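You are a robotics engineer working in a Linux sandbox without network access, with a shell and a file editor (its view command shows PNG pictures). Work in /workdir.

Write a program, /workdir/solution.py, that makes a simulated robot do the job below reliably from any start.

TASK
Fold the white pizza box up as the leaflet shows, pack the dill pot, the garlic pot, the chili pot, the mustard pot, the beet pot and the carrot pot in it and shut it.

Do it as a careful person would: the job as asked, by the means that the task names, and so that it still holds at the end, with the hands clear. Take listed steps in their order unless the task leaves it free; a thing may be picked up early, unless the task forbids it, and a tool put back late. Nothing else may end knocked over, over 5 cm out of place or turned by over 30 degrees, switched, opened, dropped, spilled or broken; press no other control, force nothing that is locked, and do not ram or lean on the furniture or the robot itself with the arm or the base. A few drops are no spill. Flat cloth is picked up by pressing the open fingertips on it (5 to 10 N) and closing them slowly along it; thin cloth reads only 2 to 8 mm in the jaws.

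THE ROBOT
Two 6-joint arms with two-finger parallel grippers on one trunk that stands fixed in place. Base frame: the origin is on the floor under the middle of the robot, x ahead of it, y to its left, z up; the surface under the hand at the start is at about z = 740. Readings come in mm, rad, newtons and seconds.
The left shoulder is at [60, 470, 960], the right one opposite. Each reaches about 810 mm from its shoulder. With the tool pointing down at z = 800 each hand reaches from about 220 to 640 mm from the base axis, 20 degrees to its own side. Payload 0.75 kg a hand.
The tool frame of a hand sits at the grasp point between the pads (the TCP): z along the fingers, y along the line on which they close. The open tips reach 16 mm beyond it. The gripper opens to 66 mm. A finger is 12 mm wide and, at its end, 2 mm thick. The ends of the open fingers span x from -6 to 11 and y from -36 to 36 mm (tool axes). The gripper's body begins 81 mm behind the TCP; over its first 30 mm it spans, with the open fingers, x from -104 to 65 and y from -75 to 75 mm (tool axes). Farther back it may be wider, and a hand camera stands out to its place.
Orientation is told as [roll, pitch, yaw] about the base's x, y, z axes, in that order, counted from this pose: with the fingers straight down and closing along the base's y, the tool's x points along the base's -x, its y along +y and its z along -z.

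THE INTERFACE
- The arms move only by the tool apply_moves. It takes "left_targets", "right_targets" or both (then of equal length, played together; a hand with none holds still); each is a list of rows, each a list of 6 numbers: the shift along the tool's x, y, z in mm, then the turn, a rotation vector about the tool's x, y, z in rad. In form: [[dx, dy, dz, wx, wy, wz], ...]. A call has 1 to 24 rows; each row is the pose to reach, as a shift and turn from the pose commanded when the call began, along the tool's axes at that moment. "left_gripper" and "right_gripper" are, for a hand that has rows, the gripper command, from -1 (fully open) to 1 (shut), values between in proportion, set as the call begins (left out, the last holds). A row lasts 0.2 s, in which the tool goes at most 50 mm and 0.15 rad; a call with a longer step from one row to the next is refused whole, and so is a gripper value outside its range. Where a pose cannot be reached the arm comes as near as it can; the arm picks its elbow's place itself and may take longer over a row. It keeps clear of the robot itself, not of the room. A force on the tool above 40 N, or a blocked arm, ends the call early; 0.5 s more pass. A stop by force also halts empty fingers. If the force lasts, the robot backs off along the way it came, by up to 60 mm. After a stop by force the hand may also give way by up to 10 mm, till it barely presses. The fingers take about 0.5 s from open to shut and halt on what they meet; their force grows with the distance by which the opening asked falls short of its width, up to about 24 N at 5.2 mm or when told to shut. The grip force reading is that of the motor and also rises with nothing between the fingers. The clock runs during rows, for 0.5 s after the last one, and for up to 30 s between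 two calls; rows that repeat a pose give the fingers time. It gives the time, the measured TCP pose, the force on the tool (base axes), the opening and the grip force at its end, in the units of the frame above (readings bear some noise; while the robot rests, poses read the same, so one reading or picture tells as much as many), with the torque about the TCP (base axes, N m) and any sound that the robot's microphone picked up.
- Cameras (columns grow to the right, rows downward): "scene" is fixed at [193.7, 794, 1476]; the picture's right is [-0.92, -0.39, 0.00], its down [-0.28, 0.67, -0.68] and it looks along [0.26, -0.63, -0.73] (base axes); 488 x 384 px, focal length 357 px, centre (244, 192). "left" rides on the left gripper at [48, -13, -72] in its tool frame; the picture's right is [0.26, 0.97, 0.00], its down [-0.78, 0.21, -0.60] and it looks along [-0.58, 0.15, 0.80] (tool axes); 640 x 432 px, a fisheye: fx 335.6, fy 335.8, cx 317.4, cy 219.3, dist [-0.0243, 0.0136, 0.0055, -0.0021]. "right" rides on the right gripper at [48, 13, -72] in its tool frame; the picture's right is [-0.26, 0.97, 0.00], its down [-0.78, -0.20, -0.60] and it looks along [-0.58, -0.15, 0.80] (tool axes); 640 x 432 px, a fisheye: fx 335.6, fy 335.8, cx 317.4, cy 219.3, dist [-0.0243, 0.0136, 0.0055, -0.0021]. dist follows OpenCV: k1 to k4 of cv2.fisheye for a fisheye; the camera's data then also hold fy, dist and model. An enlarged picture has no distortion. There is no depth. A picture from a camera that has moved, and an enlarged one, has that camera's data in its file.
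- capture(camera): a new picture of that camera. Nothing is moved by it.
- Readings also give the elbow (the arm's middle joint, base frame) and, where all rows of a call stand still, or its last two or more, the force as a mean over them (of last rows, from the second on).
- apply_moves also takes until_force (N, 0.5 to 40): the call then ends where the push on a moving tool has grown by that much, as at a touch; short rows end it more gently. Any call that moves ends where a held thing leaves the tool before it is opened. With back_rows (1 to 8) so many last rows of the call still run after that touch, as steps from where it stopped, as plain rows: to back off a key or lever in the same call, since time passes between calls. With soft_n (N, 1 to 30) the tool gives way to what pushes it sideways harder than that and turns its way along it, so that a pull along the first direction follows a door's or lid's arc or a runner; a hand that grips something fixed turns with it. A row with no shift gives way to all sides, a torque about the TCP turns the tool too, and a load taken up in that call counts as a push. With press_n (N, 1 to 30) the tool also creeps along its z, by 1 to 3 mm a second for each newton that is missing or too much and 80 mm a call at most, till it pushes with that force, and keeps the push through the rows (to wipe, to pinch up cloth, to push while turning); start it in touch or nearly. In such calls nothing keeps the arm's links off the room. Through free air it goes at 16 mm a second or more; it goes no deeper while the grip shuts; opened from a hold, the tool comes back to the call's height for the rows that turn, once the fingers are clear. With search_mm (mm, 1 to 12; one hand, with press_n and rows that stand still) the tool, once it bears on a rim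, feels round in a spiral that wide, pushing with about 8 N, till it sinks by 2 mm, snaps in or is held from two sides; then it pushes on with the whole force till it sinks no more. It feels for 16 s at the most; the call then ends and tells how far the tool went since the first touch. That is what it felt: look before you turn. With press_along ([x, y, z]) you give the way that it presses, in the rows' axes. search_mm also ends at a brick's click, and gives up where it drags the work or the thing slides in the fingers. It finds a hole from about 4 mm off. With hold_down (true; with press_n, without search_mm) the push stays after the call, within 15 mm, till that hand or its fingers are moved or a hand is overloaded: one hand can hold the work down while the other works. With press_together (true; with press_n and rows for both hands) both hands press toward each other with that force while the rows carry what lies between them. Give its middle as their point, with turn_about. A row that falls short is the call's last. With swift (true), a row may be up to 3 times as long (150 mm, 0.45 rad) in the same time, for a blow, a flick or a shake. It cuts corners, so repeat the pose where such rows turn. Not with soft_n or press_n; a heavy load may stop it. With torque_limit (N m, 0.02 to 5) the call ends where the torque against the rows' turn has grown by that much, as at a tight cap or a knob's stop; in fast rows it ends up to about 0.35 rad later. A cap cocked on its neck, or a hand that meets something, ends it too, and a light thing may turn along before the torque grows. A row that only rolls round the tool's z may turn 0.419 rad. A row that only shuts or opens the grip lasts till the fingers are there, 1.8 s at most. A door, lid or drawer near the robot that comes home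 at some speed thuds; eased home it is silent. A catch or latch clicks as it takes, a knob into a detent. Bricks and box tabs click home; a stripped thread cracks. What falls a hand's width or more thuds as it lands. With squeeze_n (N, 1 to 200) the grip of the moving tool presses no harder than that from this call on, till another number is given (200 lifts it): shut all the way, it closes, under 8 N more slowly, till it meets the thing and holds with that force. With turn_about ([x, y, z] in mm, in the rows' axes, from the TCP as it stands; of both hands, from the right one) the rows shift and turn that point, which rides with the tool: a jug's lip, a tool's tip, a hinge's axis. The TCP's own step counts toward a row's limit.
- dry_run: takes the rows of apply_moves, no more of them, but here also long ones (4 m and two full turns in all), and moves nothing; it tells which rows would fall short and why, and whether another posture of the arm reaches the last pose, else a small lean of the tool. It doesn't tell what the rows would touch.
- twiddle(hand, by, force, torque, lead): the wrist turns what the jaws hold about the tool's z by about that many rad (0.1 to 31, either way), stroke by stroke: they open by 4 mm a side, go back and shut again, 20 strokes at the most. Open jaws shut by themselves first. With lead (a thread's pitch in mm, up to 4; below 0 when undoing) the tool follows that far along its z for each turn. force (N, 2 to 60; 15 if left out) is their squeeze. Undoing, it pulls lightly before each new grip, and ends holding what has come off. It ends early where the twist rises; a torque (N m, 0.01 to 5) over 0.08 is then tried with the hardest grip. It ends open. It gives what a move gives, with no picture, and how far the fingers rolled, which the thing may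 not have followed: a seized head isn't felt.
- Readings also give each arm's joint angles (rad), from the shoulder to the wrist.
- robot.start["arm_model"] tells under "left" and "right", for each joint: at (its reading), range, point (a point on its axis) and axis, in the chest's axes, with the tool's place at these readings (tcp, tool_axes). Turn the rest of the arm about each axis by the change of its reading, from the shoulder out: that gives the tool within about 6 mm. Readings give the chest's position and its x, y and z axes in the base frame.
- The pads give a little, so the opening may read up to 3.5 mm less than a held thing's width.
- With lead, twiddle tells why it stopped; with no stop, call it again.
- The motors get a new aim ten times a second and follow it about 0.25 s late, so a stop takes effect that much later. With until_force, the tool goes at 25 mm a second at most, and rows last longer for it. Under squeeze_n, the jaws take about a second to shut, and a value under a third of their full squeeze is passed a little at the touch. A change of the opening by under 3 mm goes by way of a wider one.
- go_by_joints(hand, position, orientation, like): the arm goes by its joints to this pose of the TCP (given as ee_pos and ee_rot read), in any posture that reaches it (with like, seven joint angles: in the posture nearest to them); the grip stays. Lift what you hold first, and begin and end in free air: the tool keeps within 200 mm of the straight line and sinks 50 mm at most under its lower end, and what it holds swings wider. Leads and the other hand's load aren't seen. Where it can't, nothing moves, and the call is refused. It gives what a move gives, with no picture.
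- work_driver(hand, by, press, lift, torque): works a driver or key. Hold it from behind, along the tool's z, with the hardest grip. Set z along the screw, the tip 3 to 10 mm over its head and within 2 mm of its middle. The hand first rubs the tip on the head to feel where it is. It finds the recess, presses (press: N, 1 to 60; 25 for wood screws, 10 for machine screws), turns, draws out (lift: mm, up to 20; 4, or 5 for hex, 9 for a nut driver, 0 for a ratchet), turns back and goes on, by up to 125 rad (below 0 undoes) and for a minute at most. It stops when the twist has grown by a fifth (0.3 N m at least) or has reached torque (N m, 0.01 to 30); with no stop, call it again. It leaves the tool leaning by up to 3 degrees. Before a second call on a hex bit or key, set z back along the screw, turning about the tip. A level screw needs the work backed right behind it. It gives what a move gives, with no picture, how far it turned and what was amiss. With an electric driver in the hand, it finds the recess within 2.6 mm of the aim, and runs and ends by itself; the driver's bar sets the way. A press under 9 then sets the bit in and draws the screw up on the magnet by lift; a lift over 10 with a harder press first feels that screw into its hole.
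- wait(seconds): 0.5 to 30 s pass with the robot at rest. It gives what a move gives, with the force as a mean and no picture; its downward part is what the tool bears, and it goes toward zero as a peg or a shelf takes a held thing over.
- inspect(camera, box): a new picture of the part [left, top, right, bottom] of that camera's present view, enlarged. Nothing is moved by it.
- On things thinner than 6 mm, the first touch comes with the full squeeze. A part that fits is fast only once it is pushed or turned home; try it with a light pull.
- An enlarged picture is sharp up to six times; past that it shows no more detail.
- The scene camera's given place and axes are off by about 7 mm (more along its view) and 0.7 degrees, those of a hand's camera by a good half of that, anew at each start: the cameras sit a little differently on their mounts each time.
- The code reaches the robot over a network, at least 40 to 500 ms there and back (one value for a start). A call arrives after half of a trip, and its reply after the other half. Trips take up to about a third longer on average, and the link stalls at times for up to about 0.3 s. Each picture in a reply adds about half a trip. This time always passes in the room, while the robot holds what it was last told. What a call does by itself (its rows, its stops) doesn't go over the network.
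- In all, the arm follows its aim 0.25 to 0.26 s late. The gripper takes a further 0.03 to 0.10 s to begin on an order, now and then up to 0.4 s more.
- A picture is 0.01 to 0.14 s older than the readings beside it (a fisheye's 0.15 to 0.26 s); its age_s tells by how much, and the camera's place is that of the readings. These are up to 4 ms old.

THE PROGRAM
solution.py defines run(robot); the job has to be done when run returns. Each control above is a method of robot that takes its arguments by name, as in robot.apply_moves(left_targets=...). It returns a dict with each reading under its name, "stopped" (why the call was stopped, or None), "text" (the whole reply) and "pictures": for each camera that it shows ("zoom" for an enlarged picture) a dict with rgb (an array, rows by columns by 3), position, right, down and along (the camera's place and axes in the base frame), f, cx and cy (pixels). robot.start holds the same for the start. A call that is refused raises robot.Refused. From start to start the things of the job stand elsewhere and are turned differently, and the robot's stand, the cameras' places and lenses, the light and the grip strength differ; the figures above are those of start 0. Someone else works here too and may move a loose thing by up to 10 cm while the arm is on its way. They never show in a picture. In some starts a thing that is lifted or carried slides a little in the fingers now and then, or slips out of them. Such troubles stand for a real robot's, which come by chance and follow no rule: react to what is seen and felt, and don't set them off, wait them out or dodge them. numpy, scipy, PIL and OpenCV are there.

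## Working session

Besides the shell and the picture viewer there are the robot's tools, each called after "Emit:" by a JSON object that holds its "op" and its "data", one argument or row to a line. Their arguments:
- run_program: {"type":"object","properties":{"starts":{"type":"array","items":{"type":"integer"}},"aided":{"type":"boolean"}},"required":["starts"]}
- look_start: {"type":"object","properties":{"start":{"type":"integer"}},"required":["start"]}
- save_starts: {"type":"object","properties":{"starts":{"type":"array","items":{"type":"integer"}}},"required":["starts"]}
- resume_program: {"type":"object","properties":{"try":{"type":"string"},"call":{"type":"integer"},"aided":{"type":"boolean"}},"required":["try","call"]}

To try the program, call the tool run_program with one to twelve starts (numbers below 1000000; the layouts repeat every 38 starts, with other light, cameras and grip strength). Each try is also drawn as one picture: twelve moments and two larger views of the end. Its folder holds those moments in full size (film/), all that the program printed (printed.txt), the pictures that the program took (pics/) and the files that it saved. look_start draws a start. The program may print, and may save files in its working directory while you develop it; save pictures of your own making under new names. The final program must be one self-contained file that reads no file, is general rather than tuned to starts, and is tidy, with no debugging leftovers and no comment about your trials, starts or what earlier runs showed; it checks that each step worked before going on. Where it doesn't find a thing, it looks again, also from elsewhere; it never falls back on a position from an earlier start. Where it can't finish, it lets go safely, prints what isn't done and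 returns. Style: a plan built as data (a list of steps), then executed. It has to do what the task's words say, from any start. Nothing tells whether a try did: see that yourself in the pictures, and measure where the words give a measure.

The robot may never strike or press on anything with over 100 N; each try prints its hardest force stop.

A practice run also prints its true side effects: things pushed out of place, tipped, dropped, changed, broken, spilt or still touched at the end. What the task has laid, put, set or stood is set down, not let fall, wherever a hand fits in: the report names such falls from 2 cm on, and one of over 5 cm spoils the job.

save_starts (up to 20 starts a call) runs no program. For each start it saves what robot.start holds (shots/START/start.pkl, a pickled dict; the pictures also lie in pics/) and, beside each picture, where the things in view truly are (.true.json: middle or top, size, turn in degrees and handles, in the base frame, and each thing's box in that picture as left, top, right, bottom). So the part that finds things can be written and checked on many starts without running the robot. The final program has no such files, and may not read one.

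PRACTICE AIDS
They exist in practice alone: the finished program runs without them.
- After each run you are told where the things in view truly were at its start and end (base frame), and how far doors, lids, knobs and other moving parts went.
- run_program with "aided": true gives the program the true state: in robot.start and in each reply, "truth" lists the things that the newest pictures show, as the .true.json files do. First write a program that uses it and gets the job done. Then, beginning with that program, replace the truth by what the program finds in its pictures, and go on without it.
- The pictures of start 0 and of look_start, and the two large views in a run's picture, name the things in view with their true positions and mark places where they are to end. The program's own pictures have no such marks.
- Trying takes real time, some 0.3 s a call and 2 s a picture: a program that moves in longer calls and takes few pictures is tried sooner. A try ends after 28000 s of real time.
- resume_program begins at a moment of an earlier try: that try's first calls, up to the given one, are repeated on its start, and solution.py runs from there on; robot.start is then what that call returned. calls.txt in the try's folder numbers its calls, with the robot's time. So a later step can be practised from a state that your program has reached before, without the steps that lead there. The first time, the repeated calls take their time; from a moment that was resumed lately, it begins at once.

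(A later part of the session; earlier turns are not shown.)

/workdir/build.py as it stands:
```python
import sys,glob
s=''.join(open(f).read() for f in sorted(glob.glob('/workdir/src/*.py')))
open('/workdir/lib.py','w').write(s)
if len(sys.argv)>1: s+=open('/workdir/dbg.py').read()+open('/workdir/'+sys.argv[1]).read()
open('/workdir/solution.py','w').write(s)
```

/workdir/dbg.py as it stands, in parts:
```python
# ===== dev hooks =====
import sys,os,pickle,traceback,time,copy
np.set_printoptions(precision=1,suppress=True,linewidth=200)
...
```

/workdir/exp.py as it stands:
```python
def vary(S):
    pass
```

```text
  File "solution.py", line 552, in fit_flat
    box, pic = search_pose(box, [pic], 60, 10.8, 6), copy(pic)
                                                     ~~~~^^^^^
TypeError: 'module' object is not callable. Did you mean: 'copy.copy(...)'?

start 9: the program ran to its end; ended at 0 s after 1 calls; force stops 0; side effects: none; picture: runs/056_start9/film.png
truly, at the start (base frame, mm): white pizza box middle [453.0, 257.0, 741.0], turned 24.0 degrees; dill pot middle [578.0, -103.0, 752.0], turned -162.0 degrees; white pizza box inside top [452.0, 259.0, 743.0], turned 24.0 degrees; garlic pot middle [274.0, -113.0, 752.0], turned 128.0 degrees; chili pot middle [575.0, -27.0, 752.0], turned 118.0 degrees; mustard pot middle [305.0, 35.0, 752.0], turned -59.0 degrees; beet pot middle [456.0, -42.0, 752.0], turned -48.0 degrees; carrot pot middle [476.0, -160.0, 752.0], turned 92.0 degrees; wiper cage middle [340.0, -240.0, 768.0], turned -70.0 degrees; white pizza box left side middle [351.0, 213.0, 741.0], turned to 0.0 degrees (shut 90.0, open 0.0); white pizza box left front ear middle [398.0, 105.0, 741.0], turned to -0.0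 degrees (shut 90.0, open 0.0); cone sieve middle [330.0, -365.0, 769.0], turned -90.0 degrees; spouted bowl middle [499.0, -310.0, 773.0], turned -90.0 degrees; white pizza box left back ear middle [305.0, 318.0, 741.0], turned to 0.0 degrees (shut 90.0, open 0.0); white pizza box front wall middle [499.0, 151.0, 741.0], turned to -0.0 degrees (shut 90.0, open 0.0); white pizza box inner wall middle [521.0, 101.0, 741.0], turned to 0.0 degrees (shut 90.0, open 0.0)
truly, at the end (base frame, mm): white pizza box middle [453.0, 257.0, 741.0], turned 24.0 degrees; dill pot middle [578.0, -103.0, 752.0], turned -162.0 degrees; white pizza box inside top [452.0, 259.0, 743.0], turned 24.0 degrees; garlic pot middle [274.0, -113.0, 752.0], turned 128.0 degrees; chili pot middle [575.0, -27.0, 752.0], turned 118.0 degrees; mustard pot middle [305.0, 35.0, 752.0], turned -59.0 degrees; beet pot middle [456.0, -42.0, 752.0], turned -48.0 degrees; carrot pot middle [476.0, -160.0, 752.0], turned 92.0 degrees; wiper cage middle [340.0, -240.0, 768.0], turned -70.0 degrees; white pizza box left side middle [351.0, 213.0, 741.0], turned to 0.0 degrees (shut 90.0, open 0.0); white pizza box left front ear middle [398.0, 105.0, 741.0], turned to -0.0 degrees (shut 90.0, open 0.0); cone sieve middle [330.0, -365.0, 769.0], turned -90.0 degrees; spouted bowl middle [499.0, -310.0, 773.0], turned -90.0 degrees; white pizza box left back ear middle [305.0, 318.0, 741.0], turned to 0.0 degrees (shut 90.0, open 0.0); white pizza box front wall middle [499.0, 151.0, 741.0], turned to -0.0 degrees (shut 90.0, open 0.0); white pizza box inner wall middle [521.0, 101.0, 741.0], turned to 0.0 degrees (shut 90.0, open 0.0)
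truly, parts that move: white pizza box left side turns from 90 (shut) to 0 (open) degrees: 0 at the start, 0 to 0 on the way, 0 at the end; white pizza box left front ear turns from 90 (shut) to 0 (open) degrees: -0 at the start, -0 to -0 on the way, -0 at the end; white pizza box left back ear turns from 90 (shut) to 0 (open) degrees: 0 at the start, 0 to 0 on the way, 0 at the end; white pizza box front wall turns from 90 (shut) to 0 (open) degrees: -0 at the start, -0 to -0 on the way, -0 at the end; white pizza box inner wall turns from 90 (shut) to 0 (open) degrees: 0 at the start, 0 to 0 on the way, 0 at the end
EXC                                    ~~~~~~~~^^^^^^^^^^
  File "solution.py", line 552, in fit_flat
    box, pic = search_pose(box, [pic], 60, 10.8, 6), copy(pic)
                                                     ~~~~^^^^^
TypeError: 'module' object is not callable. Did you mean: 'copy.copy(...)'?

start 10: the program ran to its end; ended at 0 s after 1 calls; force stops 0; side effects: none; picture: runs/056_start10/film.png
truly, at the start (base frame, mm): white pizza box middle [359.0, 170.0, 741.0], turned -20.0 degrees; dill pot middle [459.0, -260.0, 752.0], turned 154.0 degrees; white pizza box inside top [359.0, 172.0, 743.0], turned -20.0 degrees; garlic pot middle [485.0, -184.0, 752.0], turned 53.0 degrees; chili pot middle [598.0, -263.0, 752.0], turned 88.0 degrees; mustard pot middle [444.0, -101.0, 752.0], turned -92.0 degrees; beet pot middle [318.0, -115.0, 752.0], turned -152.0 degrees; carrot pot middle [386.0, -203.0, 752.0], turned 23.0 degrees; white pizza box front wall middle [319.0, 61.0, 741.0], turned to -0.0 degrees (shut 90.0, open 0.0); white pizza box wall top middle [310.0, 36.0, 741.0], turned to -0.0 degrees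 (shut 90.0, open 0.0); white pizza box inner wall middle [300.0, 10.0, 741.0], turned to 0.0 degrees (shut 90.0, open 0.0); white pizza box left front ear middle [214.0, 98.0, 741.0], turned to -0.0 degrees (shut 90.0, open 0.0); white pizza box right front ear middle [422.0, 22.0, 741.0], turned to -0.0 degrees (shut 90.0, open 0.0); white pizza box left side middle [255.0, 208.0, 741.0], turned to 0.0 degrees (shut 90.0, open 0.0); white pizza box right side middle [463.0, 132.0, 741.0], turned to 0.0 degrees (shut 90.0, open 0.0); white pizza box back wall middle [398.0, 279.0, 741.0], turned to -0.0 degrees (shut 90.0, open 0.0)
truly, at the end (base frame, mm): white pizza box middle [359.0, 170.0, 741.0], turned -20.0 degrees; dill pot middle [459.0, -260.0, 752.0], turned 154.0 degrees; white pizza box inside top [359.0, 172.0, 743.0], turned -20.0 degrees; garlic pot middle [485.0, -184.0, 752.0], turned 53.0 degrees; chili pot middle [598.0, -263.0, 752.0], turned 88.0 degrees; mustard pot middle [444.0, -101.0, 752.0], turned -92.0 degrees; beet pot middle [318.0, -115.0, 752.0], turned -152.0 degrees; carrot pot middle [386.0, -203.0, 752.0], turned 23.0 degrees; white pizza box front wall middle [319.0, 61.0, 741.0], turned to -0.0 degrees (shut 90.0, open 0.0); white pizza box wall top middle [310.0, 36.0, 741.0], turned to -0.0 degrees (shut 90.0, open 0.0); white pizza box inner wall middle [300.0, 10.0, 741.0], turned to 0.0 degrees (shut 90.0, open 0.0); white pizza box left front ear middle [214.0, 98.0, 741.0], turned to -0.0 degrees (shut 90.0, open 0.0); white pizza box right front ear middle [422.0, 22.0, 741.0], turned to -0.0 degrees (shut 90.0, open 0.0); white pizza box left side middle [255.0, 208.0, 741.0], turned to 0.0 degrees (shut 90.0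, open 0.0); white pizza box right side middle [463.0, 132.0, 741.0], turned to 0.0 degrees (shut 90.0, open 0.0); white pizza box back wall middle [398.0, 279.0, 741.0], turned to -0.0 degrees (shut 90.0, open 0.0)
truly, parts that move: white pizza box front wall turns from 90 (shut) to 0 (open) degrees: -0 at the start, -0 to -0 on the way, -0 at the end; white pizza box wall top turns from 90 (shut) to 0 (open) degrees: -0 at the start, -0 to -0 on the way, -0 at the end; white pizza box inner wall turns from 90 (shut) to 0 (open) degrees: 0 at the start, 0 to 0 on the way, 0 at the end; white pizza box left front ear turns from 90 (shut) to 0 (open) degrees: -0 at the start, -0 to -0 on the way, -0 at the end; white pizza box right front ear turns from 90 (shut) to 0 (open) degrees: -0 at the start, -0 to -0 on the way, -0 at the end; white pizza box left side turns from 90 (shut) to 0 (open) degrees: 0 at the start, 0 to 0 on the way, 0 at the end; white pizza box right side turns from 90 (shut) to 0 (open) degrees: 0 at the start, 0 to 0 on the way, 0 at the end; white pizza box back wall turns from 90 (shut) to 0 (open) degrees: -0 at the start, -0 to -0 on the way, -0 at the end
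EXC                                    ~~~~~~~~^^^^^^^^^^
  File "solution.py", line 552, in fit_flat
    box, pic = search_pose(box, [pic], 60, 10.8, 6), copy(pic)
                                                     ~~~~^^^^^
TypeError: 'module' object is not callable. Did you mean: 'copy.copy(...)'?

start 11: the program ran to its end; ended at 1 s after 1 calls; force stops 0; side effects: none; picture: runs/056_start11/film.png
truly, at the start (base frame, mm): white pizza box middle [379.0, 112.0, 741.0], turned -3.0 degrees; dill pot middle [406.0, -206.0, 752.0], turned -114.0 degrees; white pizza box inside top [379.0, 114.0, 743.0], turned -3.0 degrees; garlic pot middle [335.0, -279.0, 752.0], turned -87.0 degrees; chili pot middle [409.0, -115.0, 752.0], turned -159.0 degrees; mustard pot middle [610.0, -90.0, 752.0], turned 152.0 degrees; beet pot middle [566.0, -219.0, 752.0], turned 67.0 degrees; carrot pot middle [335.0, -207.0, 752.0], turned 177.0 degrees; white pizza box front wall middle [374.0, -4.0, 741.0], turned to -0.0 degrees (shut 90.0, open 0.0); white pizza box wall top middle [373.0, -31.0, 741.0], turned to -0.0 degrees (shut 90.0, open 0.0); white pizza box left front ear middle [264.0, 0.0, 741.0], turned to -0.0 degrees (shut 90.0, open 0.0); white pizza box inner wall middle [372.0, -58.0, 741.0], turned to 0.0 degrees (shut 90.0, open 0.0); white pizza box left side middle [269.0, 117.0, 741.0], turned to 0.0 degrees (shut 90.0, open 0.0); white pizza box right front ear middle [484.0, -10.0, 741.0], turned to -0.0 degrees (shut 90.0, open 0.0); wiper cage middle [340.0, -390.0, 768.0], turned -70.0 degrees; white pizza box right side middle [490.0, 107.0, 741.0], turned to 0.0 degrees (shut 90.0, open 0.0)
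truly, at the end (base frame, mm): white pizza box middle [379.0, 112.0, 741.0], turned -3.0 degrees; dill pot middle [406.0, -206.0, 752.0], turned -114.0 degrees; white pizza box inside top [379.0, 114.0, 743.0], turned -3.0 degrees; garlic pot middle [335.0, -279.0, 752.0], turned -87.0 degrees; chili pot middle [409.0, -115.0, 752.0], turned -159.0 degrees; mustard pot middle [610.0, -90.0, 752.0], turned 152.0 degrees; beet pot middle [566.0, -219.0, 752.0], turned 67.0 degrees; carrot pot middle [335.0, -207.0, 752.0], turned 177.0 degrees; white pizza box front wall middle [374.0, -4.0, 741.0], turned to -0.0 degrees (shut 90.0, open 0.0); white pizza box wall top middle [373.0, -31.0, 741.0], turned to -0.0 degrees (shut 90.0, open 0.0); white pizza box left front ear middle [264.0, 0.0, 741.0], turned to -0.0 degrees (shut 90.0, open 0.0); white pizza box inner wall middle [372.0, -58.0, 741.0], turned to 0.0 degrees (shut 90.0, open 0.0); white pizza box left side middle [269.0, 117.0, 741.0], turned to 0.0 degrees (shut 90.0, open 0.0); white pizza box right front ear middle [484.0, -10.0, 741.0], turned to -0.0 degrees (shut 90.0, open 0.0); wiper cage middle [340.0, -390.0, 768.0], turned -70.0 degrees; white pizza box right side middle [490.0, 107.0, 741.0], turned to 0.0 degrees (shut 90.0, open 0.0)
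truly, parts that move: white pizza box front wall turns from 90 (shut) to 0 (open) degrees: -0 at the start, -0 to -0 on the way, -0 at the end; white pizza box wall top turns from 90 (shut) to 0 (open) degrees: -0 at the start, -0 to -0 on the way, -0 at the end; white pizza box left front ear turns from 90 (shut) to 0 (open) degrees: -0 at the start, -0 to -0 on the way, -0 at the end; white pizza box inner wall turns from 90 (shut) to 0 (open) degrees: 0 at the start, 0 to 0 on the way, 0 at the end; white pizza box left side turns from 90 (shut) to 0 (open) degrees: 0 at the start, 0 to 0 on the way, 0 at the end; white pizza box right front ear turns from 90 (shut) to 0 (open) degrees: -0 at the start, -0 to -0 on the way, -0 at the end; white pizza box right side turns from 90 (shut) to 0 (open) degrees: 0 at the start, 0 to 0 on the way, 0 at the end
EXC                                    ~~~~~~~~^^^^^^^^^^
  File "solution.py", line 552, in fit_flat
    box, pic = search_pose(box, [pic], 60, 10.8, 6), copy(pic)
                                                     ~~~~^^^^^
TypeError: 'module' object is not callable. Did you mean: 'copy.copy(...)'?

start 14: the program ran to its end; ended at 1 s after 1 calls; force stops 0; side effects: none; picture: runs/056_start14/film.png
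truly, at the start (base frame, mm): white pizza box middle [450.0, 65.0, 741.0], turned 10.0 degrees; dill pot middle [430.0, -200.0, 752.0], turned 166.0 degrees; white pizza box inside top [450.0, 66.0, 743.0], turned 10.0 degrees; garlic pot middle [287.0, -143.0, 752.0], turned 102.0 degrees; chili pot middle [277.0, -63.0, 752.0], turned -139.0 degrees; mustard pot middle [598.0, -139.0, 752.0], turned 112.0 degrees; beet pot middle [459.0, -267.0, 752.0], turned -1.0 degrees; carrot pot middle [613.0, -266.0, 752.0], turned 88.0 degrees; white pizza box left side middle [341.0, 45.0, 741.0], turned to 0.0 degrees (shut 90.0, open 0.0); white pizza box left front ear middle [362.0, -70.0, 741.0], turned to -0.0 degrees (shut 90.0, open 0.0); white pizza box front wall middle [470.0, -49.0, 741.0], turned to -0.0 degrees (shut 90.0, open 0.0); white pizza box left back ear middle [321.0, 159.0, 741.0], turned to 0.0 degrees (shut 90.0, open 0.0); white pizza box wall top middle [475.0, -76.0, 741.0], turned to -0.0 degrees (shut 90.0, open 0.0); wiper cage middle [340.0, -340.0, 768.0], turned -70.0 degrees; white pizza box inner wall middle [480.0, -103.0, 741.0], turned to 0.0 degrees (shut 90.0, open 0.0); white pizza box back wall middle [430.0, 179.0, 741.0], turned to -0.0 degrees (shut 90.0, open 0.0)
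truly, at the end (base frame, mm): white pizza box middle [450.0, 65.0, 741.0], turned 10.0 degrees; dill pot middle [430.0, -200.0, 752.0], turned 166.0 degrees; white pizza box inside top [450.0, 66.0, 743.0], turned 10.0 degrees; garlic pot middle [287.0, -143.0, 752.0], turned 102.0 degrees; chili pot middle [277.0, -63.0, 752.0], turned -139.0 degrees; mustard pot middle [598.0, -139.0, 752.0], turned 112.0 degrees; beet pot middle [459.0, -267.0, 752.0], turned -1.0 degrees; carrot pot middle [613.0, -266.0, 752.0], turned 88.0 degrees; white pizza box left side middle [341.0, 45.0, 741.0], turned to 0.0 degrees (shut 90.0, open 0.0); white pizza box left front ear middle [362.0, -70.0, 741.0], turned to -0.0 degrees (shut 90.0, open 0.0); white pizza box front wall middle [470.0, -49.0, 741.0], turned to -0.0 degrees (shut 90.0, open 0.0); white pizza box left back ear middle [321.0, 159.0, 741.0], turned to 0.0 degrees (shut 90.0, open 0.0); white pizza box wall top middle [475.0, -76.0, 741.0], turned to -0.0 degrees (shut 90.0, open 0.0); white pizza box inner wall middle [480.0, -103.0, 741.0], turned to 0.0 degrees (shut 90.0, open 0.0); wiper cage middle [340.0, -340.0, 768.0], turned -70.0 degrees; white pizza box back wall middle [430.0, 179.0, 741.0], turned to -0.0 degrees (shut 90.0, open 0.0)
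truly, parts that move: white pizza box left side turns from 90 (shut) to 0 (open) degrees: 0 at the start, 0 to 0 on the way, 0 at the end; white pizza box left front ear turns from 90 (shut) to 0 (open) degrees: -0 at the start, -0 to -0 on the way, -0 at the end; white pizza box front wall turns from 90 (shut) to 0 (open) degrees: -0 at the start, -0 to -0 on the way, -0 at the end; white pizza box left back ear turns from 90 (shut) to 0 (open) degrees: 0 at the start, 0 to 0 on the way, 0 at the end; white pizza box wall top turns from 90 (shut) to 0 (open) degrees: -0 at the start, -0 to -0 on the way, -0 at the end; white pizza box inner wall turns from 90 (shut) to 0 (open) degrees: 0 at the start, 0 to 0 on the way, 0 at the end; white pizza box back wall turns from 90 (shut) to 0 (open) degrees: -0 at the start, -0 to -0 on the way, -0 at the end
EXC                                    ~~~~~~~~^^^^^^^^^^
  File "solution.py", line 552, in fit_flat
    box, pic = search_pose(box, [pic], 60, 10.8, 6), copy(pic)
                                                     ~~~~^^^^^
TypeError: 'module' object is not callable. Did you mean: 'copy.copy(...)'?

start 16: the program ran to its end; ended at 0 s after 1 calls; force stops 0; side effects: none; picture: runs/056_start16/film.png
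truly, at the start (base frame, mm): white pizza box middle [429.0, 230.0, 741.0], turned 14.0 degrees; dill pot middle [282.0, -14.0, 752.0], turned 158.0 degrees; white pizza box inside top [429.0, 232.0, 743.0], turned 14.0 degrees; garlic pot middle [367.0, -178.0, 752.0], turned -29.0 degrees; chili pot middle [540.0, 0.0, 752.0], turned 104.0 degrees; mustard pot middle [532.0, -131.0, 752.0], turned 147.0 degrees; beet pot middle [507.0, -228.0, 752.0], turned -178.0 degrees; carrot pot middle [376.0, -71.0, 752.0], turned 127.0 degrees; white pizza box left side middle [322.0, 203.0, 741.0], turned to 0.0 degrees (shut 90.0, open 0.0); white pizza box left front ear middle [351.0, 89.0, 741.0], turned to -0.0 degrees (shut 90.0, open 0.0); white pizza box front wall middle [458.0, 118.0, 741.0], turned to -0.0 degrees (shut 90.0, open 0.0); white pizza box wall top middle [464.0, 91.0, 741.0], turned to -0.0 degrees (shut 90.0, open 0.0); white pizza box left back ear middle [294.0, 315.0, 741.0], turned to 0.0 degrees (shut 90.0, open 0.0); white pizza box inner wall middle [471.0, 65.0, 741.0], turned to 0.0 degrees (shut 90.0, open 0.0); white pizza box back wall middle [401.0, 342.0, 741.0], turned to -0.0 degrees (shut 90.0, open 0.0); white pizza box right side middle [537.0, 257.0, 741.0], turned to 0.0 degrees (shut 90.0, open 0.0)
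truly, at the end (base frame, mm): white pizza box middle [429.0, 230.0, 741.0], turned 14.0 degrees; dill pot middle [282.0, -14.0, 752.0], turned 158.0 degrees; white pizza box inside top [429.0, 232.0, 743.0], turned 14.0 degrees; garlic pot middle [367.0, -178.0, 752.0], turned -29.0 degrees; chili pot middle [540.0, 0.0, 752.0], turned 104.0 degrees; mustard pot middle [532.0, -131.0, 752.0], turned 147.0 degrees; beet pot middle [507.0, -228.0, 752.0], turned -178.0 degrees; carrot pot middle [376.0, -71.0, 752.0], turned 127.0 degrees; white pizza box left side middle [322.0, 203.0, 741.0], turned to 0.0 degrees (shut 90.0, open 0.0); white pizza box left front ear middle [351.0, 89.0, 741.0], turned to -0.0 degrees (shut 90.0, open 0.0); white pizza box front wall middle [458.0, 118.0, 741.0], turned to -0.0 degrees (shut 90.0, open 0.0); white pizza box wall top middle [464.0, 91.0, 741.0], turned to -0.0 degrees (shut 90.0, open 0.0); white pizza box left back ear middle [294.0, 315.0, 741.0], turned to 0.0 degrees (shut 90.0, open 0.0); white pizza box inner wall middle [471.0, 65.0, 741.0], turned to 0.0 degrees (shut 90.0, open 0.0); white pizza box back wall middle [401.0, 342.0, 741.0], turned to -0.0 degrees (shut 90.0, open 0.0); white pizza box right side middle [537.0, 257.0, 741.0], turned to 0.0 degrees (shut 90.0, open 0.0)
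truly, parts that move: white pizza box left side turns from 90 (shut) to 0 (open) degrees: 0 at the start, 0 to 0 on the way, 0 at the end; white pizza box left front ear turns from 90 (shut) to 0 (open) degrees: -0 at the start, -0 to -0 on the way, -0 at the end; white pizza box front wall turns from 90 (shut) to 0 (open) degrees: -0 at the start, -0 to -0 on the way, -0 at the end; white pizza box wall top turns from 90 (shut) to 0 (open) degrees: -0 at the start, -0 to -0 on the way, -0 at the end; white pizza box left back ear turns from 90 (shut) to 0 (open) degrees: 0 at the start, 0 to 0 on the way, 0 at the end; white pizza box inner wall turns from 90 (shut) to 0 (open) degrees: 0 at the start, 0 to 0 on the way, 0 at the end; white pizza box back wall turns from 90 (shut) to 0 (open) degrees: -0 at the start, -0 to -0 on the way, -0 at the end; white pizza box right side turns from 90 (shut) to 0 (open) degrees: 0 at the start, 0 to 0 on the way, 0 at the end
EXC                                    ~~~~~~~~^^^^^^^^^^
  File "solution.py", line 552, in fit_flat
    box, pic = search_pose(box, [pic], 60, 10.8, 6), copy(pic)
                                                     ~~~~^^^^^
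TypeError: 'module' object is not callable. Did you mean: 'copy.copy(...)'?

start 18: the program ran to its end; ended at 0 s after 1 calls; force stops 0; side effects: none; picture: runs/056_start18/film.png
truly, at the start (base frame, mm): white pizza box middle [403.0, 110.0, 741.0], turned 30.0 degrees; dill pot middle [389.0, -166.0, 752.0], turned 125.0 degrees; white pizza box inside top [402.0, 111.0, 743.0], turned 30.0 degrees; garlic pot middle [305.0, -173.0, 752.0], turned -116.0 degrees; chili pot middle [609.0, -229.0, 752.0], turned 58.0 degrees; mustard pot middle [513.0, -221.0, 752.0], turned -167.0 degrees; beet pot middle [610.0, -121.0, 752.0], turned 21.0 degrees; carrot pot middle [478.0, -145.0, 752.0], turned 154.0 degrees; wiper cage middle [340.0, -290.0, 768.0], turned -70.0 degrees; white pizza box left side middle [307.0, 54.0, 741.0], turned to 0.0 degrees (shut 90.0, open 0.0); spouted bowl middle [499.0, -360.0, 773.0], turned -90.0 degrees; white pizza box left back ear middle [249.0, 154.0, 741.0], turned to 0.0 degrees (shut 90.0, open 0.0); white pizza box back wall middle [345.0, 210.0, 741.0], turned to -0.0 degrees (shut 90.0, open 0.0); white pizza box left front ear middle [366.0, -48.0, 741.0], turned to -0.0 degrees (shut 90.0, open 0.0); white pizza box front wall middle [461.0, 9.0, 741.0], turned to -0.0 degrees (shut 90.0, open 0.0); white pizza box wall top middle [475.0, -14.0, 741.0], turned to -0.0 degrees (shut 90.0, open 0.0)
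truly, at the end (base frame, mm): white pizza box middle [403.0, 110.0, 741.0], turned 30.0 degrees; dill pot middle [389.0, -166.0, 752.0], turned 125.0 degrees; white pizza box inside top [402.0, 111.0, 743.0], turned 30.0 degrees; garlic pot middle [305.0, -173.0, 752.0], turned -116.0 degrees; chili pot middle [609.0, -229.0, 752.0], turned 58.0 degrees; mustard pot middle [513.0, -221.0, 752.0], turned -167.0 degrees; beet pot middle [610.0, -121.0, 752.0], turned 21.0 degrees; carrot pot middle [478.0, -145.0, 752.0], turned 154.0 degrees; wiper cage middle [340.0, -290.0, 768.0], turned -70.0 degrees; white pizza box left side middle [307.0, 54.0, 741.0], turned to 0.0 degrees (shut 90.0, open 0.0); spouted bowl middle [499.0, -360.0, 773.0], turned -90.0 degrees; white pizza box left back ear middle [249.0, 154.0, 741.0], turned to 0.0 degrees (shut 90.0, open 0.0); white pizza box back wall middle [345.0, 210.0, 741.0], turned to -0.0 degrees (shut 90.0, open 0.0); white pizza box left front ear middle [366.0, -48.0, 741.0], turned to -0.0 degrees (shut 90.0, open 0.0); white pizza box front wall middle [461.0, 9.0, 741.0], turned to -0.0 degrees (shut 90.0, open 0.0); white pizza box wall top middle [475.0, -14.0, 741.0], turned to -0.0 degrees (shut 90.0, open 0.0)
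truly, parts that move: white pizza box left side turns from 90 (shut) to 0 (open) degrees: 0 at the start, 0 to 0 on the way, 0 at the end; white pizza box left back ear turns from 90 (shut) to 0 (open) degrees: 0 at the start, 0 to 0 on the way, 0 at the end; white pizza box back wall turns from 90 (shut) to 0 (open) degrees: -0 at the start, -0 to -0 on the way, -0 at the end; white pizza box left front ear turns from 90 (shut) to 0 (open) degrees: -0 at the start, -0 to -0 on the way, -0 at the end; white pizza box front wall turns from 90 (shut) to 0 (open) degrees: -0 at the start, -0 to -0 on the way, -0 at the end; white pizza box wall top turns from 90 (shut) to 0 (open) degrees: -0 at the start, -0 to -0 on the way, -0 at the end
EXC                                    ~~~~~~~~^^^^^^^^^^
  File "solution.py", line 552, in fit_flat
    box, pic = search_pose(box, [pic], 60, 10.8, 6), copy(pic)
                                                     ~~~~^^^^^
TypeError: 'module' object is not callable. Did you mean: 'copy.copy(...)'?

start 19: the program ran to its end; ended at 0 s after 1 calls; force stops 0; side effects: none; picture: runs/056_start19/film.png
truly, at the start (base frame, mm): white pizza box middle [447.0, 289.0, 741.0], turned 35.0 degrees; dill pot middle [618.0, 116.0, 752.0], turned 42.0 degrees; white pizza box inside top [446.0, 291.0, 743.0], turned 35.0 degrees; garlic pot middle [344.0, -6.0, 752.0], turned -96.0 degrees; chili pot middle [364.0, 68.0, 752.0], turned 9.0 degrees; mustard pot middle [512.0, -117.0, 752.0], turned 126.0 degrees; beet pot middle [274.0, -35.0, 752.0], turned 66.0 degrees; carrot pot middle [579.0, -10.0, 752.0], turned -82.0 degrees; wiper cage middle [340.0, -190.0, 768.0], turned -70.0 degrees; white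 pizza box back wall middle [380.0, 384.0, 741.0], turned to -0.0 degrees (shut 90.0, open 0.0); white pizza box left back ear middle [290.0, 320.0, 741.0], turned to 0.0 degrees (shut 90.0, open 0.0); white pizza box left side middle [356.0, 226.0, 741.0], turned to 0.0 degrees (shut 90.0, open 0.0); white pizza box right back ear middle [471.0, 447.0, 741.0], turned to 0.0 degrees (shut 90.0, open 0.0); white pizza box right side middle [538.0, 353.0, 741.0], turned to 0.0 degrees (shut 90.0, open 0.0); white pizza box left front ear middle [424.0, 130.0, 741.0], turned to -0.0 degrees (shut 90.0, open 0.0); white pizza box lid middle [317.0, 475.0, 741.0], turned to 0.0 degrees (shut 90.0, open 0.0)
truly, at the end (base frame, mm): white pizza box middle [447.0, 289.0, 741.0], turned 35.0 degrees; dill pot middle [618.0, 116.0, 752.0], turned 42.0 degrees; white pizza box inside top [446.0, 291.0, 743.0], turned 35.0 degrees; garlic pot middle [344.0, -6.0, 752.0], turned -96.0 degrees; chili pot middle [364.0, 68.0, 752.0], turned 9.0 degrees; mustard pot middle [512.0, -117.0, 752.0], turned 126.0 degrees; beet pot middle [274.0, -35.0, 752.0], turned 66.0 degrees; carrot pot middle [579.0, -10.0, 752.0], turned -82.0 degrees; wiper cage middle [340.0, -190.0, 768.0], turned -70.0 degrees; white pizza box back wall middle [380.0, 384.0, 741.0], turned to -0.0 degrees (shut 90.0, open 0.0); white pizza box left back ear middle [290.0, 320.0, 741.0], turned to 0.0 degrees (shut 90.0, open 0.0); white pizza box left side middle [356.0, 226.0, 741.0], turned to 0.0 degrees (shut 90.0, open 0.0); white pizza box right back ear middle [471.0, 447.0, 741.0], turned to 0.0 degrees (shut 90.0, open 0.0); white pizza box right side middle [538.0, 353.0, 741.0], turned to 0.0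 degrees (shut 90.0, open 0.0); white pizza box left front ear middle [424.0, 130.0, 741.0], turned to -0.0 degrees (shut 90.0, open 0.0); white pizza box lid middle [317.0, 475.0, 741.0], turned to 0.0 degrees (shut 90.0, open 0.0)
truly, parts that move: white pizza box back wall turns from 90 (shut) to 0 (open) degrees: -0 at the start, -0 to -0 on the way, -0 at the end; white pizza box left back ear turns from 90 (shut) to 0 (open) degrees: 0 at the start, 0 to 0 on the way, 0 at the end; white pizza box left side turns from 90 (shut) to 0 (open) degrees: 0 at the start, 0 to 0 on the way, 0 at the end; white pizza box right back ear turns from 90 (shut) to 0 (open) degrees: 0 at the start, 0 to 0 on the way, 0 at the end; white pizza box right side turns from 90 (shut) to 0 (open) degrees: 0 at the start, 0 to 0 on the way, 0 at the end; white pizza box left front ear turns from 90 (shut) to 0 (open) degrees: -0 at the start, -0 to -0 on the way, -0 at the end; white pizza box lid turns from 90 (shut) to 0 (open) degrees: 0 at the start, 0 to 0 on the way, 0 at the end
EXC                                    ~~~~~~~~^^^^^^^^^^
  File "solution.py", line 552, in fit_flat
    box, pic = search_pose(box, [pic], 60, 10.8, 6), copy(pic)
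                                                     ~~~~^^^^^
TypeError: 'module' object is not callable. Did you mean: 'copy.copy(...)'?

start 23: the program ran to its end; ended at 0 s after 1 calls; force stops 0; side effects: none; picture: runs/056_start23/film.png
truly, at the start (base frame, mm): white pizza box middle [423.0, 140.0, 741.0], turned -11.0 degrees; dill pot middle [322.0, -63.0, 752.0], turned -135.0 degrees; white pizza box inside top [424.0, 142.0, 743.0], turned -11.0 degrees; garlic pot middle [350.0, -148.0, 752.0], turned -88.0 degrees; chili pot middle [380.0, -221.0, 752.0], turned 51.0 degrees; mustard pot middle [459.0, -126.0, 752.0], turned -56.0 degrees; beet pot middle [673.0, -158.0, 752.0], turned 165.0 degrees; carrot pot middle [642.0, -73.0, 752.0], turned 121.0 degrees; wiper cage middle [390.0, -340.0, 768.0], turned -70.0 degrees; white pizza box left side middle [315.0, 162.0, 741.0], turned to 0.0 degrees (shut 90.0, open 0.0); white pizza box left front ear middle [292.0, 47.0, 741.0], turned to -0.0 degrees (shut 90.0, open 0.0); white pizza box front wall middle [401.0, 26.0, 741.0], turned to -0.0 degrees (shut 90.0, open 0.0); white pizza box wall top middle [395.0, 0.0, 741.0], turned to -0.0 degrees (shut 90.0, open 0.0); white pizza box left back ear middle [338.0, 275.0, 741.0], turned to 0.0 degrees (shut 90.0, open 0.0); white pizza box inner wall middle [390.0, -27.0, 741.0], turned to 0.0 degrees (shut 90.0, open 0.0); white pizza box back wall middle [446.0, 254.0, 741.0], turned to -0.0 degrees (shut 90.0, open 0.0)
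truly, at the end (base frame, mm): white pizza box middle [423.0, 140.0, 741.0], turned -11.0 degrees; dill pot middle [322.0, -63.0, 752.0], turned -135.0 degrees; white pizza box inside top [424.0, 142.0, 743.0], turned -11.0 degrees; garlic pot middle [350.0, -148.0, 752.0], turned -88.0 degrees; chili pot middle [380.0, -221.0, 752.0], turned 51.0 degrees; mustard pot middle [459.0, -126.0, 752.0], turned -56.0 degrees; beet pot middle [673.0, -158.0, 752.0], turned 165.0 degrees; carrot pot middle [642.0, -73.0, 752.0], turned 121.0 degrees; wiper cage middle [390.0, -340.0, 768.0], turned -70.0 degrees; white pizza box left side middle [315.0, 162.0, 741.0], turned to 0.0 degrees (shut 90.0, open 0.0); white pizza box left front ear middle [292.0, 47.0, 741.0], turned to -0.0 degrees (shut 90.0, open 0.0); white pizza box front wall middle [401.0, 26.0, 741.0], turned to -0.0 degrees (shut 90.0, open 0.0); white pizza box wall top middle [395.0, 0.0, 741.0], turned to -0.0 degrees (shut 90.0, open 0.0); white pizza box left back ear middle [338.0, 275.0, 741.0], turned to 0.0 degrees (shut 90.0, open 0.0); white pizza box inner wall middle [390.0, -27.0, 741.0], turned to 0.0 degrees (shut 90.0, open 0.0); white pizza box back wall middle [446.0, 254.0, 741.0], turned to -0.0 degrees (shut 90.0, open 0.0)
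truly, parts that move: white pizza box left side turns from 90 (shut) to 0 (open) degrees: 0 at the start, 0 to 0 on the way, 0 at the end; white pizza box left front ear turns from 90 (shut) to 0 (open) degrees: -0 at the start, -0 to -0 on the way, -0 at the end; white pizza box front wall turns from 90 (shut) to 0 (open) degrees: -0 at the start, -0 to -0 on the way, -0 at the end; white pizza box wall top turns from 90 (shut) to 0 (open) degrees: -0 at the start, -0 to -0 on the way, -0 at the end; white pizza box left back ear turns from 90 (shut) to 0 (open) degrees: 0 at the start, 0 to 0 on the way, 0 at the end; white pizza box inner wall turns from 90 (shut) to 0 (open) degrees: 0 at the start, 0 to 0 on the way, 0 at the end; white pizza box back wall turns from 90 (shut) to 0 (open) degrees: -0 at the start, -0 to -0 on the way, -0 at the end
EXC                                    ~~~~~~~~^^^^^^^^^^
  File "solution.py", line 552, in fit_flat
    box, pic = search_pose(box, [pic], 60, 10.8, 6), copy(pic)
                                                     ~~~~^^^^^
TypeError: 'module' object is not callable. Did you mean: 'copy.copy(...)'?

start 26: the program ran to its end; ended at 0 s after 1 calls; force stops 0; side effects: none; picture: runs/056_start26/film.png
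truly, at the start (base frame, mm): white pizza box middle [407.0, 150.0, 741.0], turned 10.0 degrees; dill pot middle [525.0, -227.0, 752.0], turned -114.0 degrees; white pizza box inside top [406.0, 152.0, 743.0], turned 10.0 degrees; garlic pot middle [634.0, -77.0, 752.0], turned 101.0 degrees; chili pot middle [314.0, -107.0, 752.0], turned 86.0 degrees; mustard pot middle [328.0, -42.0, 752.0], turned 163.0 degrees; beet pot middle [443.0, -162.0, 752.0], turned 65.0 degrees; carrot pot middle [531.0, -130.0, 752.0], turned -83.0 degrees; wiper cage middle [390.0, -340.0, 768.0], turned -70.0 degrees; white pizza box left side middle [298.0, 130.0, 741.0], turned to 0.0 degrees (shut 90.0, open 0.0); white pizza box left front ear middle [319.0, 15.0, 741.0], turned to -0.0 degrees (shut 90.0, open 0.0); white pizza box left back ear middle [277.0, 244.0, 741.0], turned to 0.0 degrees (shut 90.0, open 0.0); white pizza box inner wall middle [437.0, -17.0, 741.0], turned to 0.0 degrees (shut 90.0, open 0.0); cone sieve middle [380.0, -465.0, 769.0], turned -90.0 degrees; white pizza box front wall middle [428.0, 36.0, 741.0], turned to -0.0 degrees (shut 90.0, open 0.0); white pizza box wall top middle [433.0, 9.0, 741.0], turned to -0.0 degrees (shut 90.0, open 0.0)
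truly, at the end (base frame, mm): white pizza box middle [407.0, 150.0, 741.0], turned 10.0 degrees; dill pot middle [525.0, -227.0, 752.0], turned -114.0 degrees; white pizza box inside top [406.0, 152.0, 743.0], turned 10.0 degrees; garlic pot middle [634.0, -77.0, 752.0], turned 101.0 degrees; chili pot middle [314.0, -107.0, 752.0], turned 86.0 degrees; mustard pot middle [328.0, -42.0, 752.0], turned 163.0 degrees; beet pot middle [443.0, -162.0, 752.0], turned 65.0 degrees; carrot pot middle [531.0, -130.0, 752.0], turned -83.0 degrees; wiper cage middle [390.0, -340.0, 768.0], turned -70.0 degrees; white pizza box left side middle [298.0, 130.0, 741.0], turned to 0.0 degrees (shut 90.0, open 0.0); white pizza box left front ear middle [319.0, 15.0, 741.0], turned to -0.0 degrees (shut 90.0, open 0.0); white pizza box left back ear middle [277.0, 244.0, 741.0], turned to 0.0 degrees (shut 90.0, open 0.0); white pizza box inner wall middle [437.0, -17.0, 741.0], turned to 0.0 degrees (shut 90.0, open 0.0); cone sieve middle [380.0, -465.0, 769.0], turned -90.0 degrees; white pizza box front wall middle [428.0, 36.0, 741.0], turned to -0.0 degrees (shut 90.0, open 0.0); white pizza box wall top middle [433.0, 9.0, 741.0], turned to -0.0 degrees (shut 90.0, open 0.0)
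truly, parts that move: white pizza box left side turns from 90 (shut) to 0 (open) degrees: 0 at the start, 0 to 0 on the way, 0 at the end; white pizza box left front ear turns from 90 (shut) to 0 (open) degrees: -0 at the start, -0 to -0 on the way, -0 at the end; white pizza box left back ear turns from 90 (shut) to 0 (open) degrees: 0 at the start, 0 to 0 on the way, 0 at the end; white pizza box inner wall turns from 90 (shut) to 0 (open) degrees: 0 at the start, 0 to 0 on the way, 0 at the end; white pizza box front wall turns from 90 (shut) to 0 (open) degrees: -0 at the start, -0 to -0 on the way, -0 at the end; white pizza box wall top turns from 90 (shut) to 0 (open) degrees: -0 at the start, -0 to -0 on the way, -0 at the end
EXC                                    ~~~~~~~~^^^^^^^^^^
  File "solution.py", line 552, in fit_flat
    box, pic = search_pose(box, [pic], 60, 10.8, 6), copy(pic)
                                                     ~~~~^^^^^
TypeError: 'module' object is not callable. Did you mean: 'copy.copy(...)'?
```

```bash
cd /workdir; rm -rf runs/056_*; sed -i 's/import sys,os,pickle,traceback,time,copy/import sys,os,pickle,traceback,time/' dbg.py; grep -n "copy\.\(copy\|deep\)" dbg.py; printf 'def vary(S):\n    del PLAN[5:]\n' > exp.py; python build.py exp.py
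```

```text
(no output)
```

Emit:
{"op": "run_program", "data": {
  "starts": [19],
  "aided": true
}}

```text
start 19: the program ran to its end; ended at 427 s after 244 calls; force stops 0; side effects: none; picture: runs/057_start19/film.png
truly, at the start (base frame, mm): white pizza box middle [447.0, 289.0, 741.0], turned 35.0 degrees; dill pot middle [618.0, 116.0, 752.0], turned 42.0 degrees; white pizza box inside top [446.0, 291.0, 743.0], turned 35.0 degrees; garlic pot middle [344.0, -6.0, 752.0], turned -96.0 degrees; chili pot middle [364.0, 68.0, 752.0], turned 9.0 degrees; mustard pot middle [512.0, -117.0, 752.0], turned 126.0 degrees; beet pot middle [274.0, -35.0, 752.0], turned 66.0 degrees; carrot pot middle [579.0, -10.0, 752.0], turned -82.0 degrees; wiper cage middle [340.0, -190.0, 768.0], turned -70.0 degrees; white pizza box back wall middle [380.0, 384.0, 741.0], turned to -0.0 degrees (shut 90.0, open 0.0); white pizza box left back ear middle [290.0, 320.0, 741.0], turned to 0.0 degrees (shut 90.0, open 0.0); white pizza box left side middle [356.0, 226.0, 741.0], turned to 0.0 degrees (shut 90.0, open 0.0); white pizza box right back ear middle [471.0, 447.0, 741.0], turned to 0.0 degrees (shut 90.0, open 0.0); white pizza box right side middle [538.0, 353.0, 741.0], turned to 0.0 degrees (shut 90.0, open 0.0); white pizza box left front ear middle [424.0, 130.0, 741.0], turned to -0.0 degrees (shut 90.0, open 0.0); white pizza box lid middle [317.0, 475.0, 741.0], turned to 0.0 degrees (shut 90.0, open 0.0)
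truly, at the end (base frame, mm): white pizza box middle [412.0, 226.0, 742.0], turned -6.0 degrees; dill pot middle [377.0, -87.0, 752.0], turned 15.0 degrees; white pizza box inside top [412.0, 228.0, 743.0], turned -6.0 degrees; garlic pot middle [345.0, -27.0, 752.0], turned -97.0 degrees; chili pot middle [419.0, -25.0, 752.0], turned -3.0 degrees; mustard pot middle [512.0, -117.0, 752.0], turned 126.0 degrees; beet pot middle [274.0, -35.0, 752.0], turned 66.0 degrees; carrot pot middle [579.0, -10.0, 752.0], turned -82.0 degrees; cone sieve middle [330.0, -315.0, 769.0], turned -90.0 degrees; white pizza box left back ear middle [332.0, 350.0, 765.0], turned to -7.7 degrees (shut 90.0, open 0.0); white pizza box left side middle [324.0, 236.0, 766.0], turned to 85.8 degrees (shut 90.0, open 0.0); wiper cage middle [340.0, -190.0, 768.0], turned -70.0 degrees; orange seal ring middle [300.0, -413.0, 744.0], turned -90.0 degrees; white pizza box back wall middle [424.0, 342.0, 742.0], turned to -0.0 degrees (shut 90.0, open 0.0); white pizza box left lid wing middle [336.0, 465.0, 742.0], turned to 0.1 degrees (shut 90.0, open 0.0); spouted bowl middle [499.0, -260.0, 773.0], turned -90.0 degrees
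truly, parts that move: white pizza box back wall turns from 90 (shut) to 0 (open) degrees: -0 at the start, -0.4 to 0.4 on the way, -0 at the end; white pizza box left back ear turns from 90 (shut) to 0 (open) degrees: 0 at the start, -22.1 to 0.1 on the way, -7.7 at the end; white pizza box left side turns from 90 (shut) to 0 (open) degrees: 0 at the start, 0 to 144 on the way, 85.8 at the end; white pizza box right back ear turns from 90 (shut) to 0 (open) degrees: 0 at the start, 0 to 0.2 on the way, 0.1 at the end; white pizza box right side turns from 90 (shut) to 0 (open) degrees: 0 at the start, 0 to 0.5 on the way, 0.4 at the end; white pizza box left front ear turns from 90 (shut) to 0 (open) degrees: -0 at the start, -22.1 to 0.1 on the way, -7.7 at the end; white pizza box lid turns from 90 (shut) to 0 (open) degrees: 0 at the start, 0 to 0.2 on the way, 0.2 at the end; white pizza box left lid wing turns from 90 (shut) to 0 (open) degrees: 0 at the start, 0 to 0.1 on the way, 0.1 at the end
The box is folded, packed and shut.
```

```bash
cd /workdir; grep -E "^(==|>>|cal|truth|free|blank|END|Trace|[0-9]+ (TRACK|POTS))" runs/057_start19/log.txt | cut -c1-200
```

```text
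== find the blank 0 t=0 real 0
blank (array([436., 290., 740.]), np.float64(36.0)) (array([446.9, 289.2, 740. ]), np.float64(35.02260182330438))
cal left 5 [ 0.   0.2 -0.3 -0.4 -0.1 -1.7] [450.2 290.4 740. ] 35.2 [2.4 4.5 6.8]
truth [446.8 289.2 740. ] 34.947432188880676
== measure the room on the table 18 t=34 real 21
free 692.0
== calibrate the right hand 23 t=51 real 29
cal right 5 [-0.7  0.1 -0.8  1.7  1.1 -0.7] [450.2 290.4 740. ] 35.2 [2.2 3.8 6.6]
== move pots out of the way 39 t=82 real 46
42 POTS garl[347.  -3.]e2 chil[367.  71.]e2 must[ 514. -115.]e3 carr[582.  -9.]e2 dill[622. 118.]e0
45 POTS garl[346.  -3.]e3 must[ 513. -115.]e4 carr[581.  -9.]e3 dill[621. 118.]e1
48 POTS beet[275. -32.]e4 garl[345.  -4.]e4 chil[365.  71.]e4 must[ 512. -114.]e5 carr[580.  -9.]e4
51 POTS garl[345.  -5.]e4 chil[365.  68.]e4
64 POTS chil[364.  69.]e4
85 POTS carr[583.  -8.]e1 dill[621. 118.]e1
== fold up one side wall 100 t=184 real 99
104 TRACK 1 2.08 ok ls [450.  290.1] 35.2  ERR [-0.3 -0.3] 0.1  0.7s
122 TRACK 1 2.14 ok ls [464.2 300.8] 35.1  ERR [-0.4  0.1] -0.1  0.3s
144 TRACK 1 2.12 ok ls [460.6 298. ] 34.1 ls=8 ERR [-0.5  0.4] -0.1  0.2s
169 TRACK 1 2.16 ok ls [462.7 301.5] 33.9 ls=27 lbe=-1 ERR [-0.4  0.7] -0.1  0.4s
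198 TRACK 1 1.67 ok ls [466. 309.] 34.7 ls=73 ERR [ 0.  -0.3] 0.1  0.3s
210 TRACK 1 1.62 ok  [410.7 228.1] -5.9 ls=73 ERR [-0.2  0. ] -0.1  0.1s
213 TRACK 1 1.62 ok ls [410.3 228.3] -5.8 ls=73 lfe=2 ERR [-0.5  0.3] -0.1  0.3s
241 TRACK 1 1.89 ok ls [414.6 227.6] -6.0 ls=86 lfe=2 lbe=-7 ERR [-0.9  0.4] -0.1 lfe+10 0.2s
>> The box is folded, packed and shut.
END 244 t=427 real 242 ls=86 lfe=-8 lbe=-8
```

```bash
cd /workdir; printf 'def vary(S):\n    pass\n' > exp.py; python build.py exp.py; cat > v/sum.sh <<'E'
#!/bin/bash
# usage: sum.sh 058
for d in /workdir/runs/$1_*; do echo "$(basename $d) looks $(grep -c 'TRACK.* ok' $d/log.txt)+$(grep -c 'TRACK.* no' $d/log.txt) $(grep '^END' $d/log.txt)"; grep -E '^>> (Tr|Not|The (left|right))|Error' $d/log.txt | cut -c1-130 | uniq -c; done
E
chmod +x v/sum.sh
```

```text
(no output)
```

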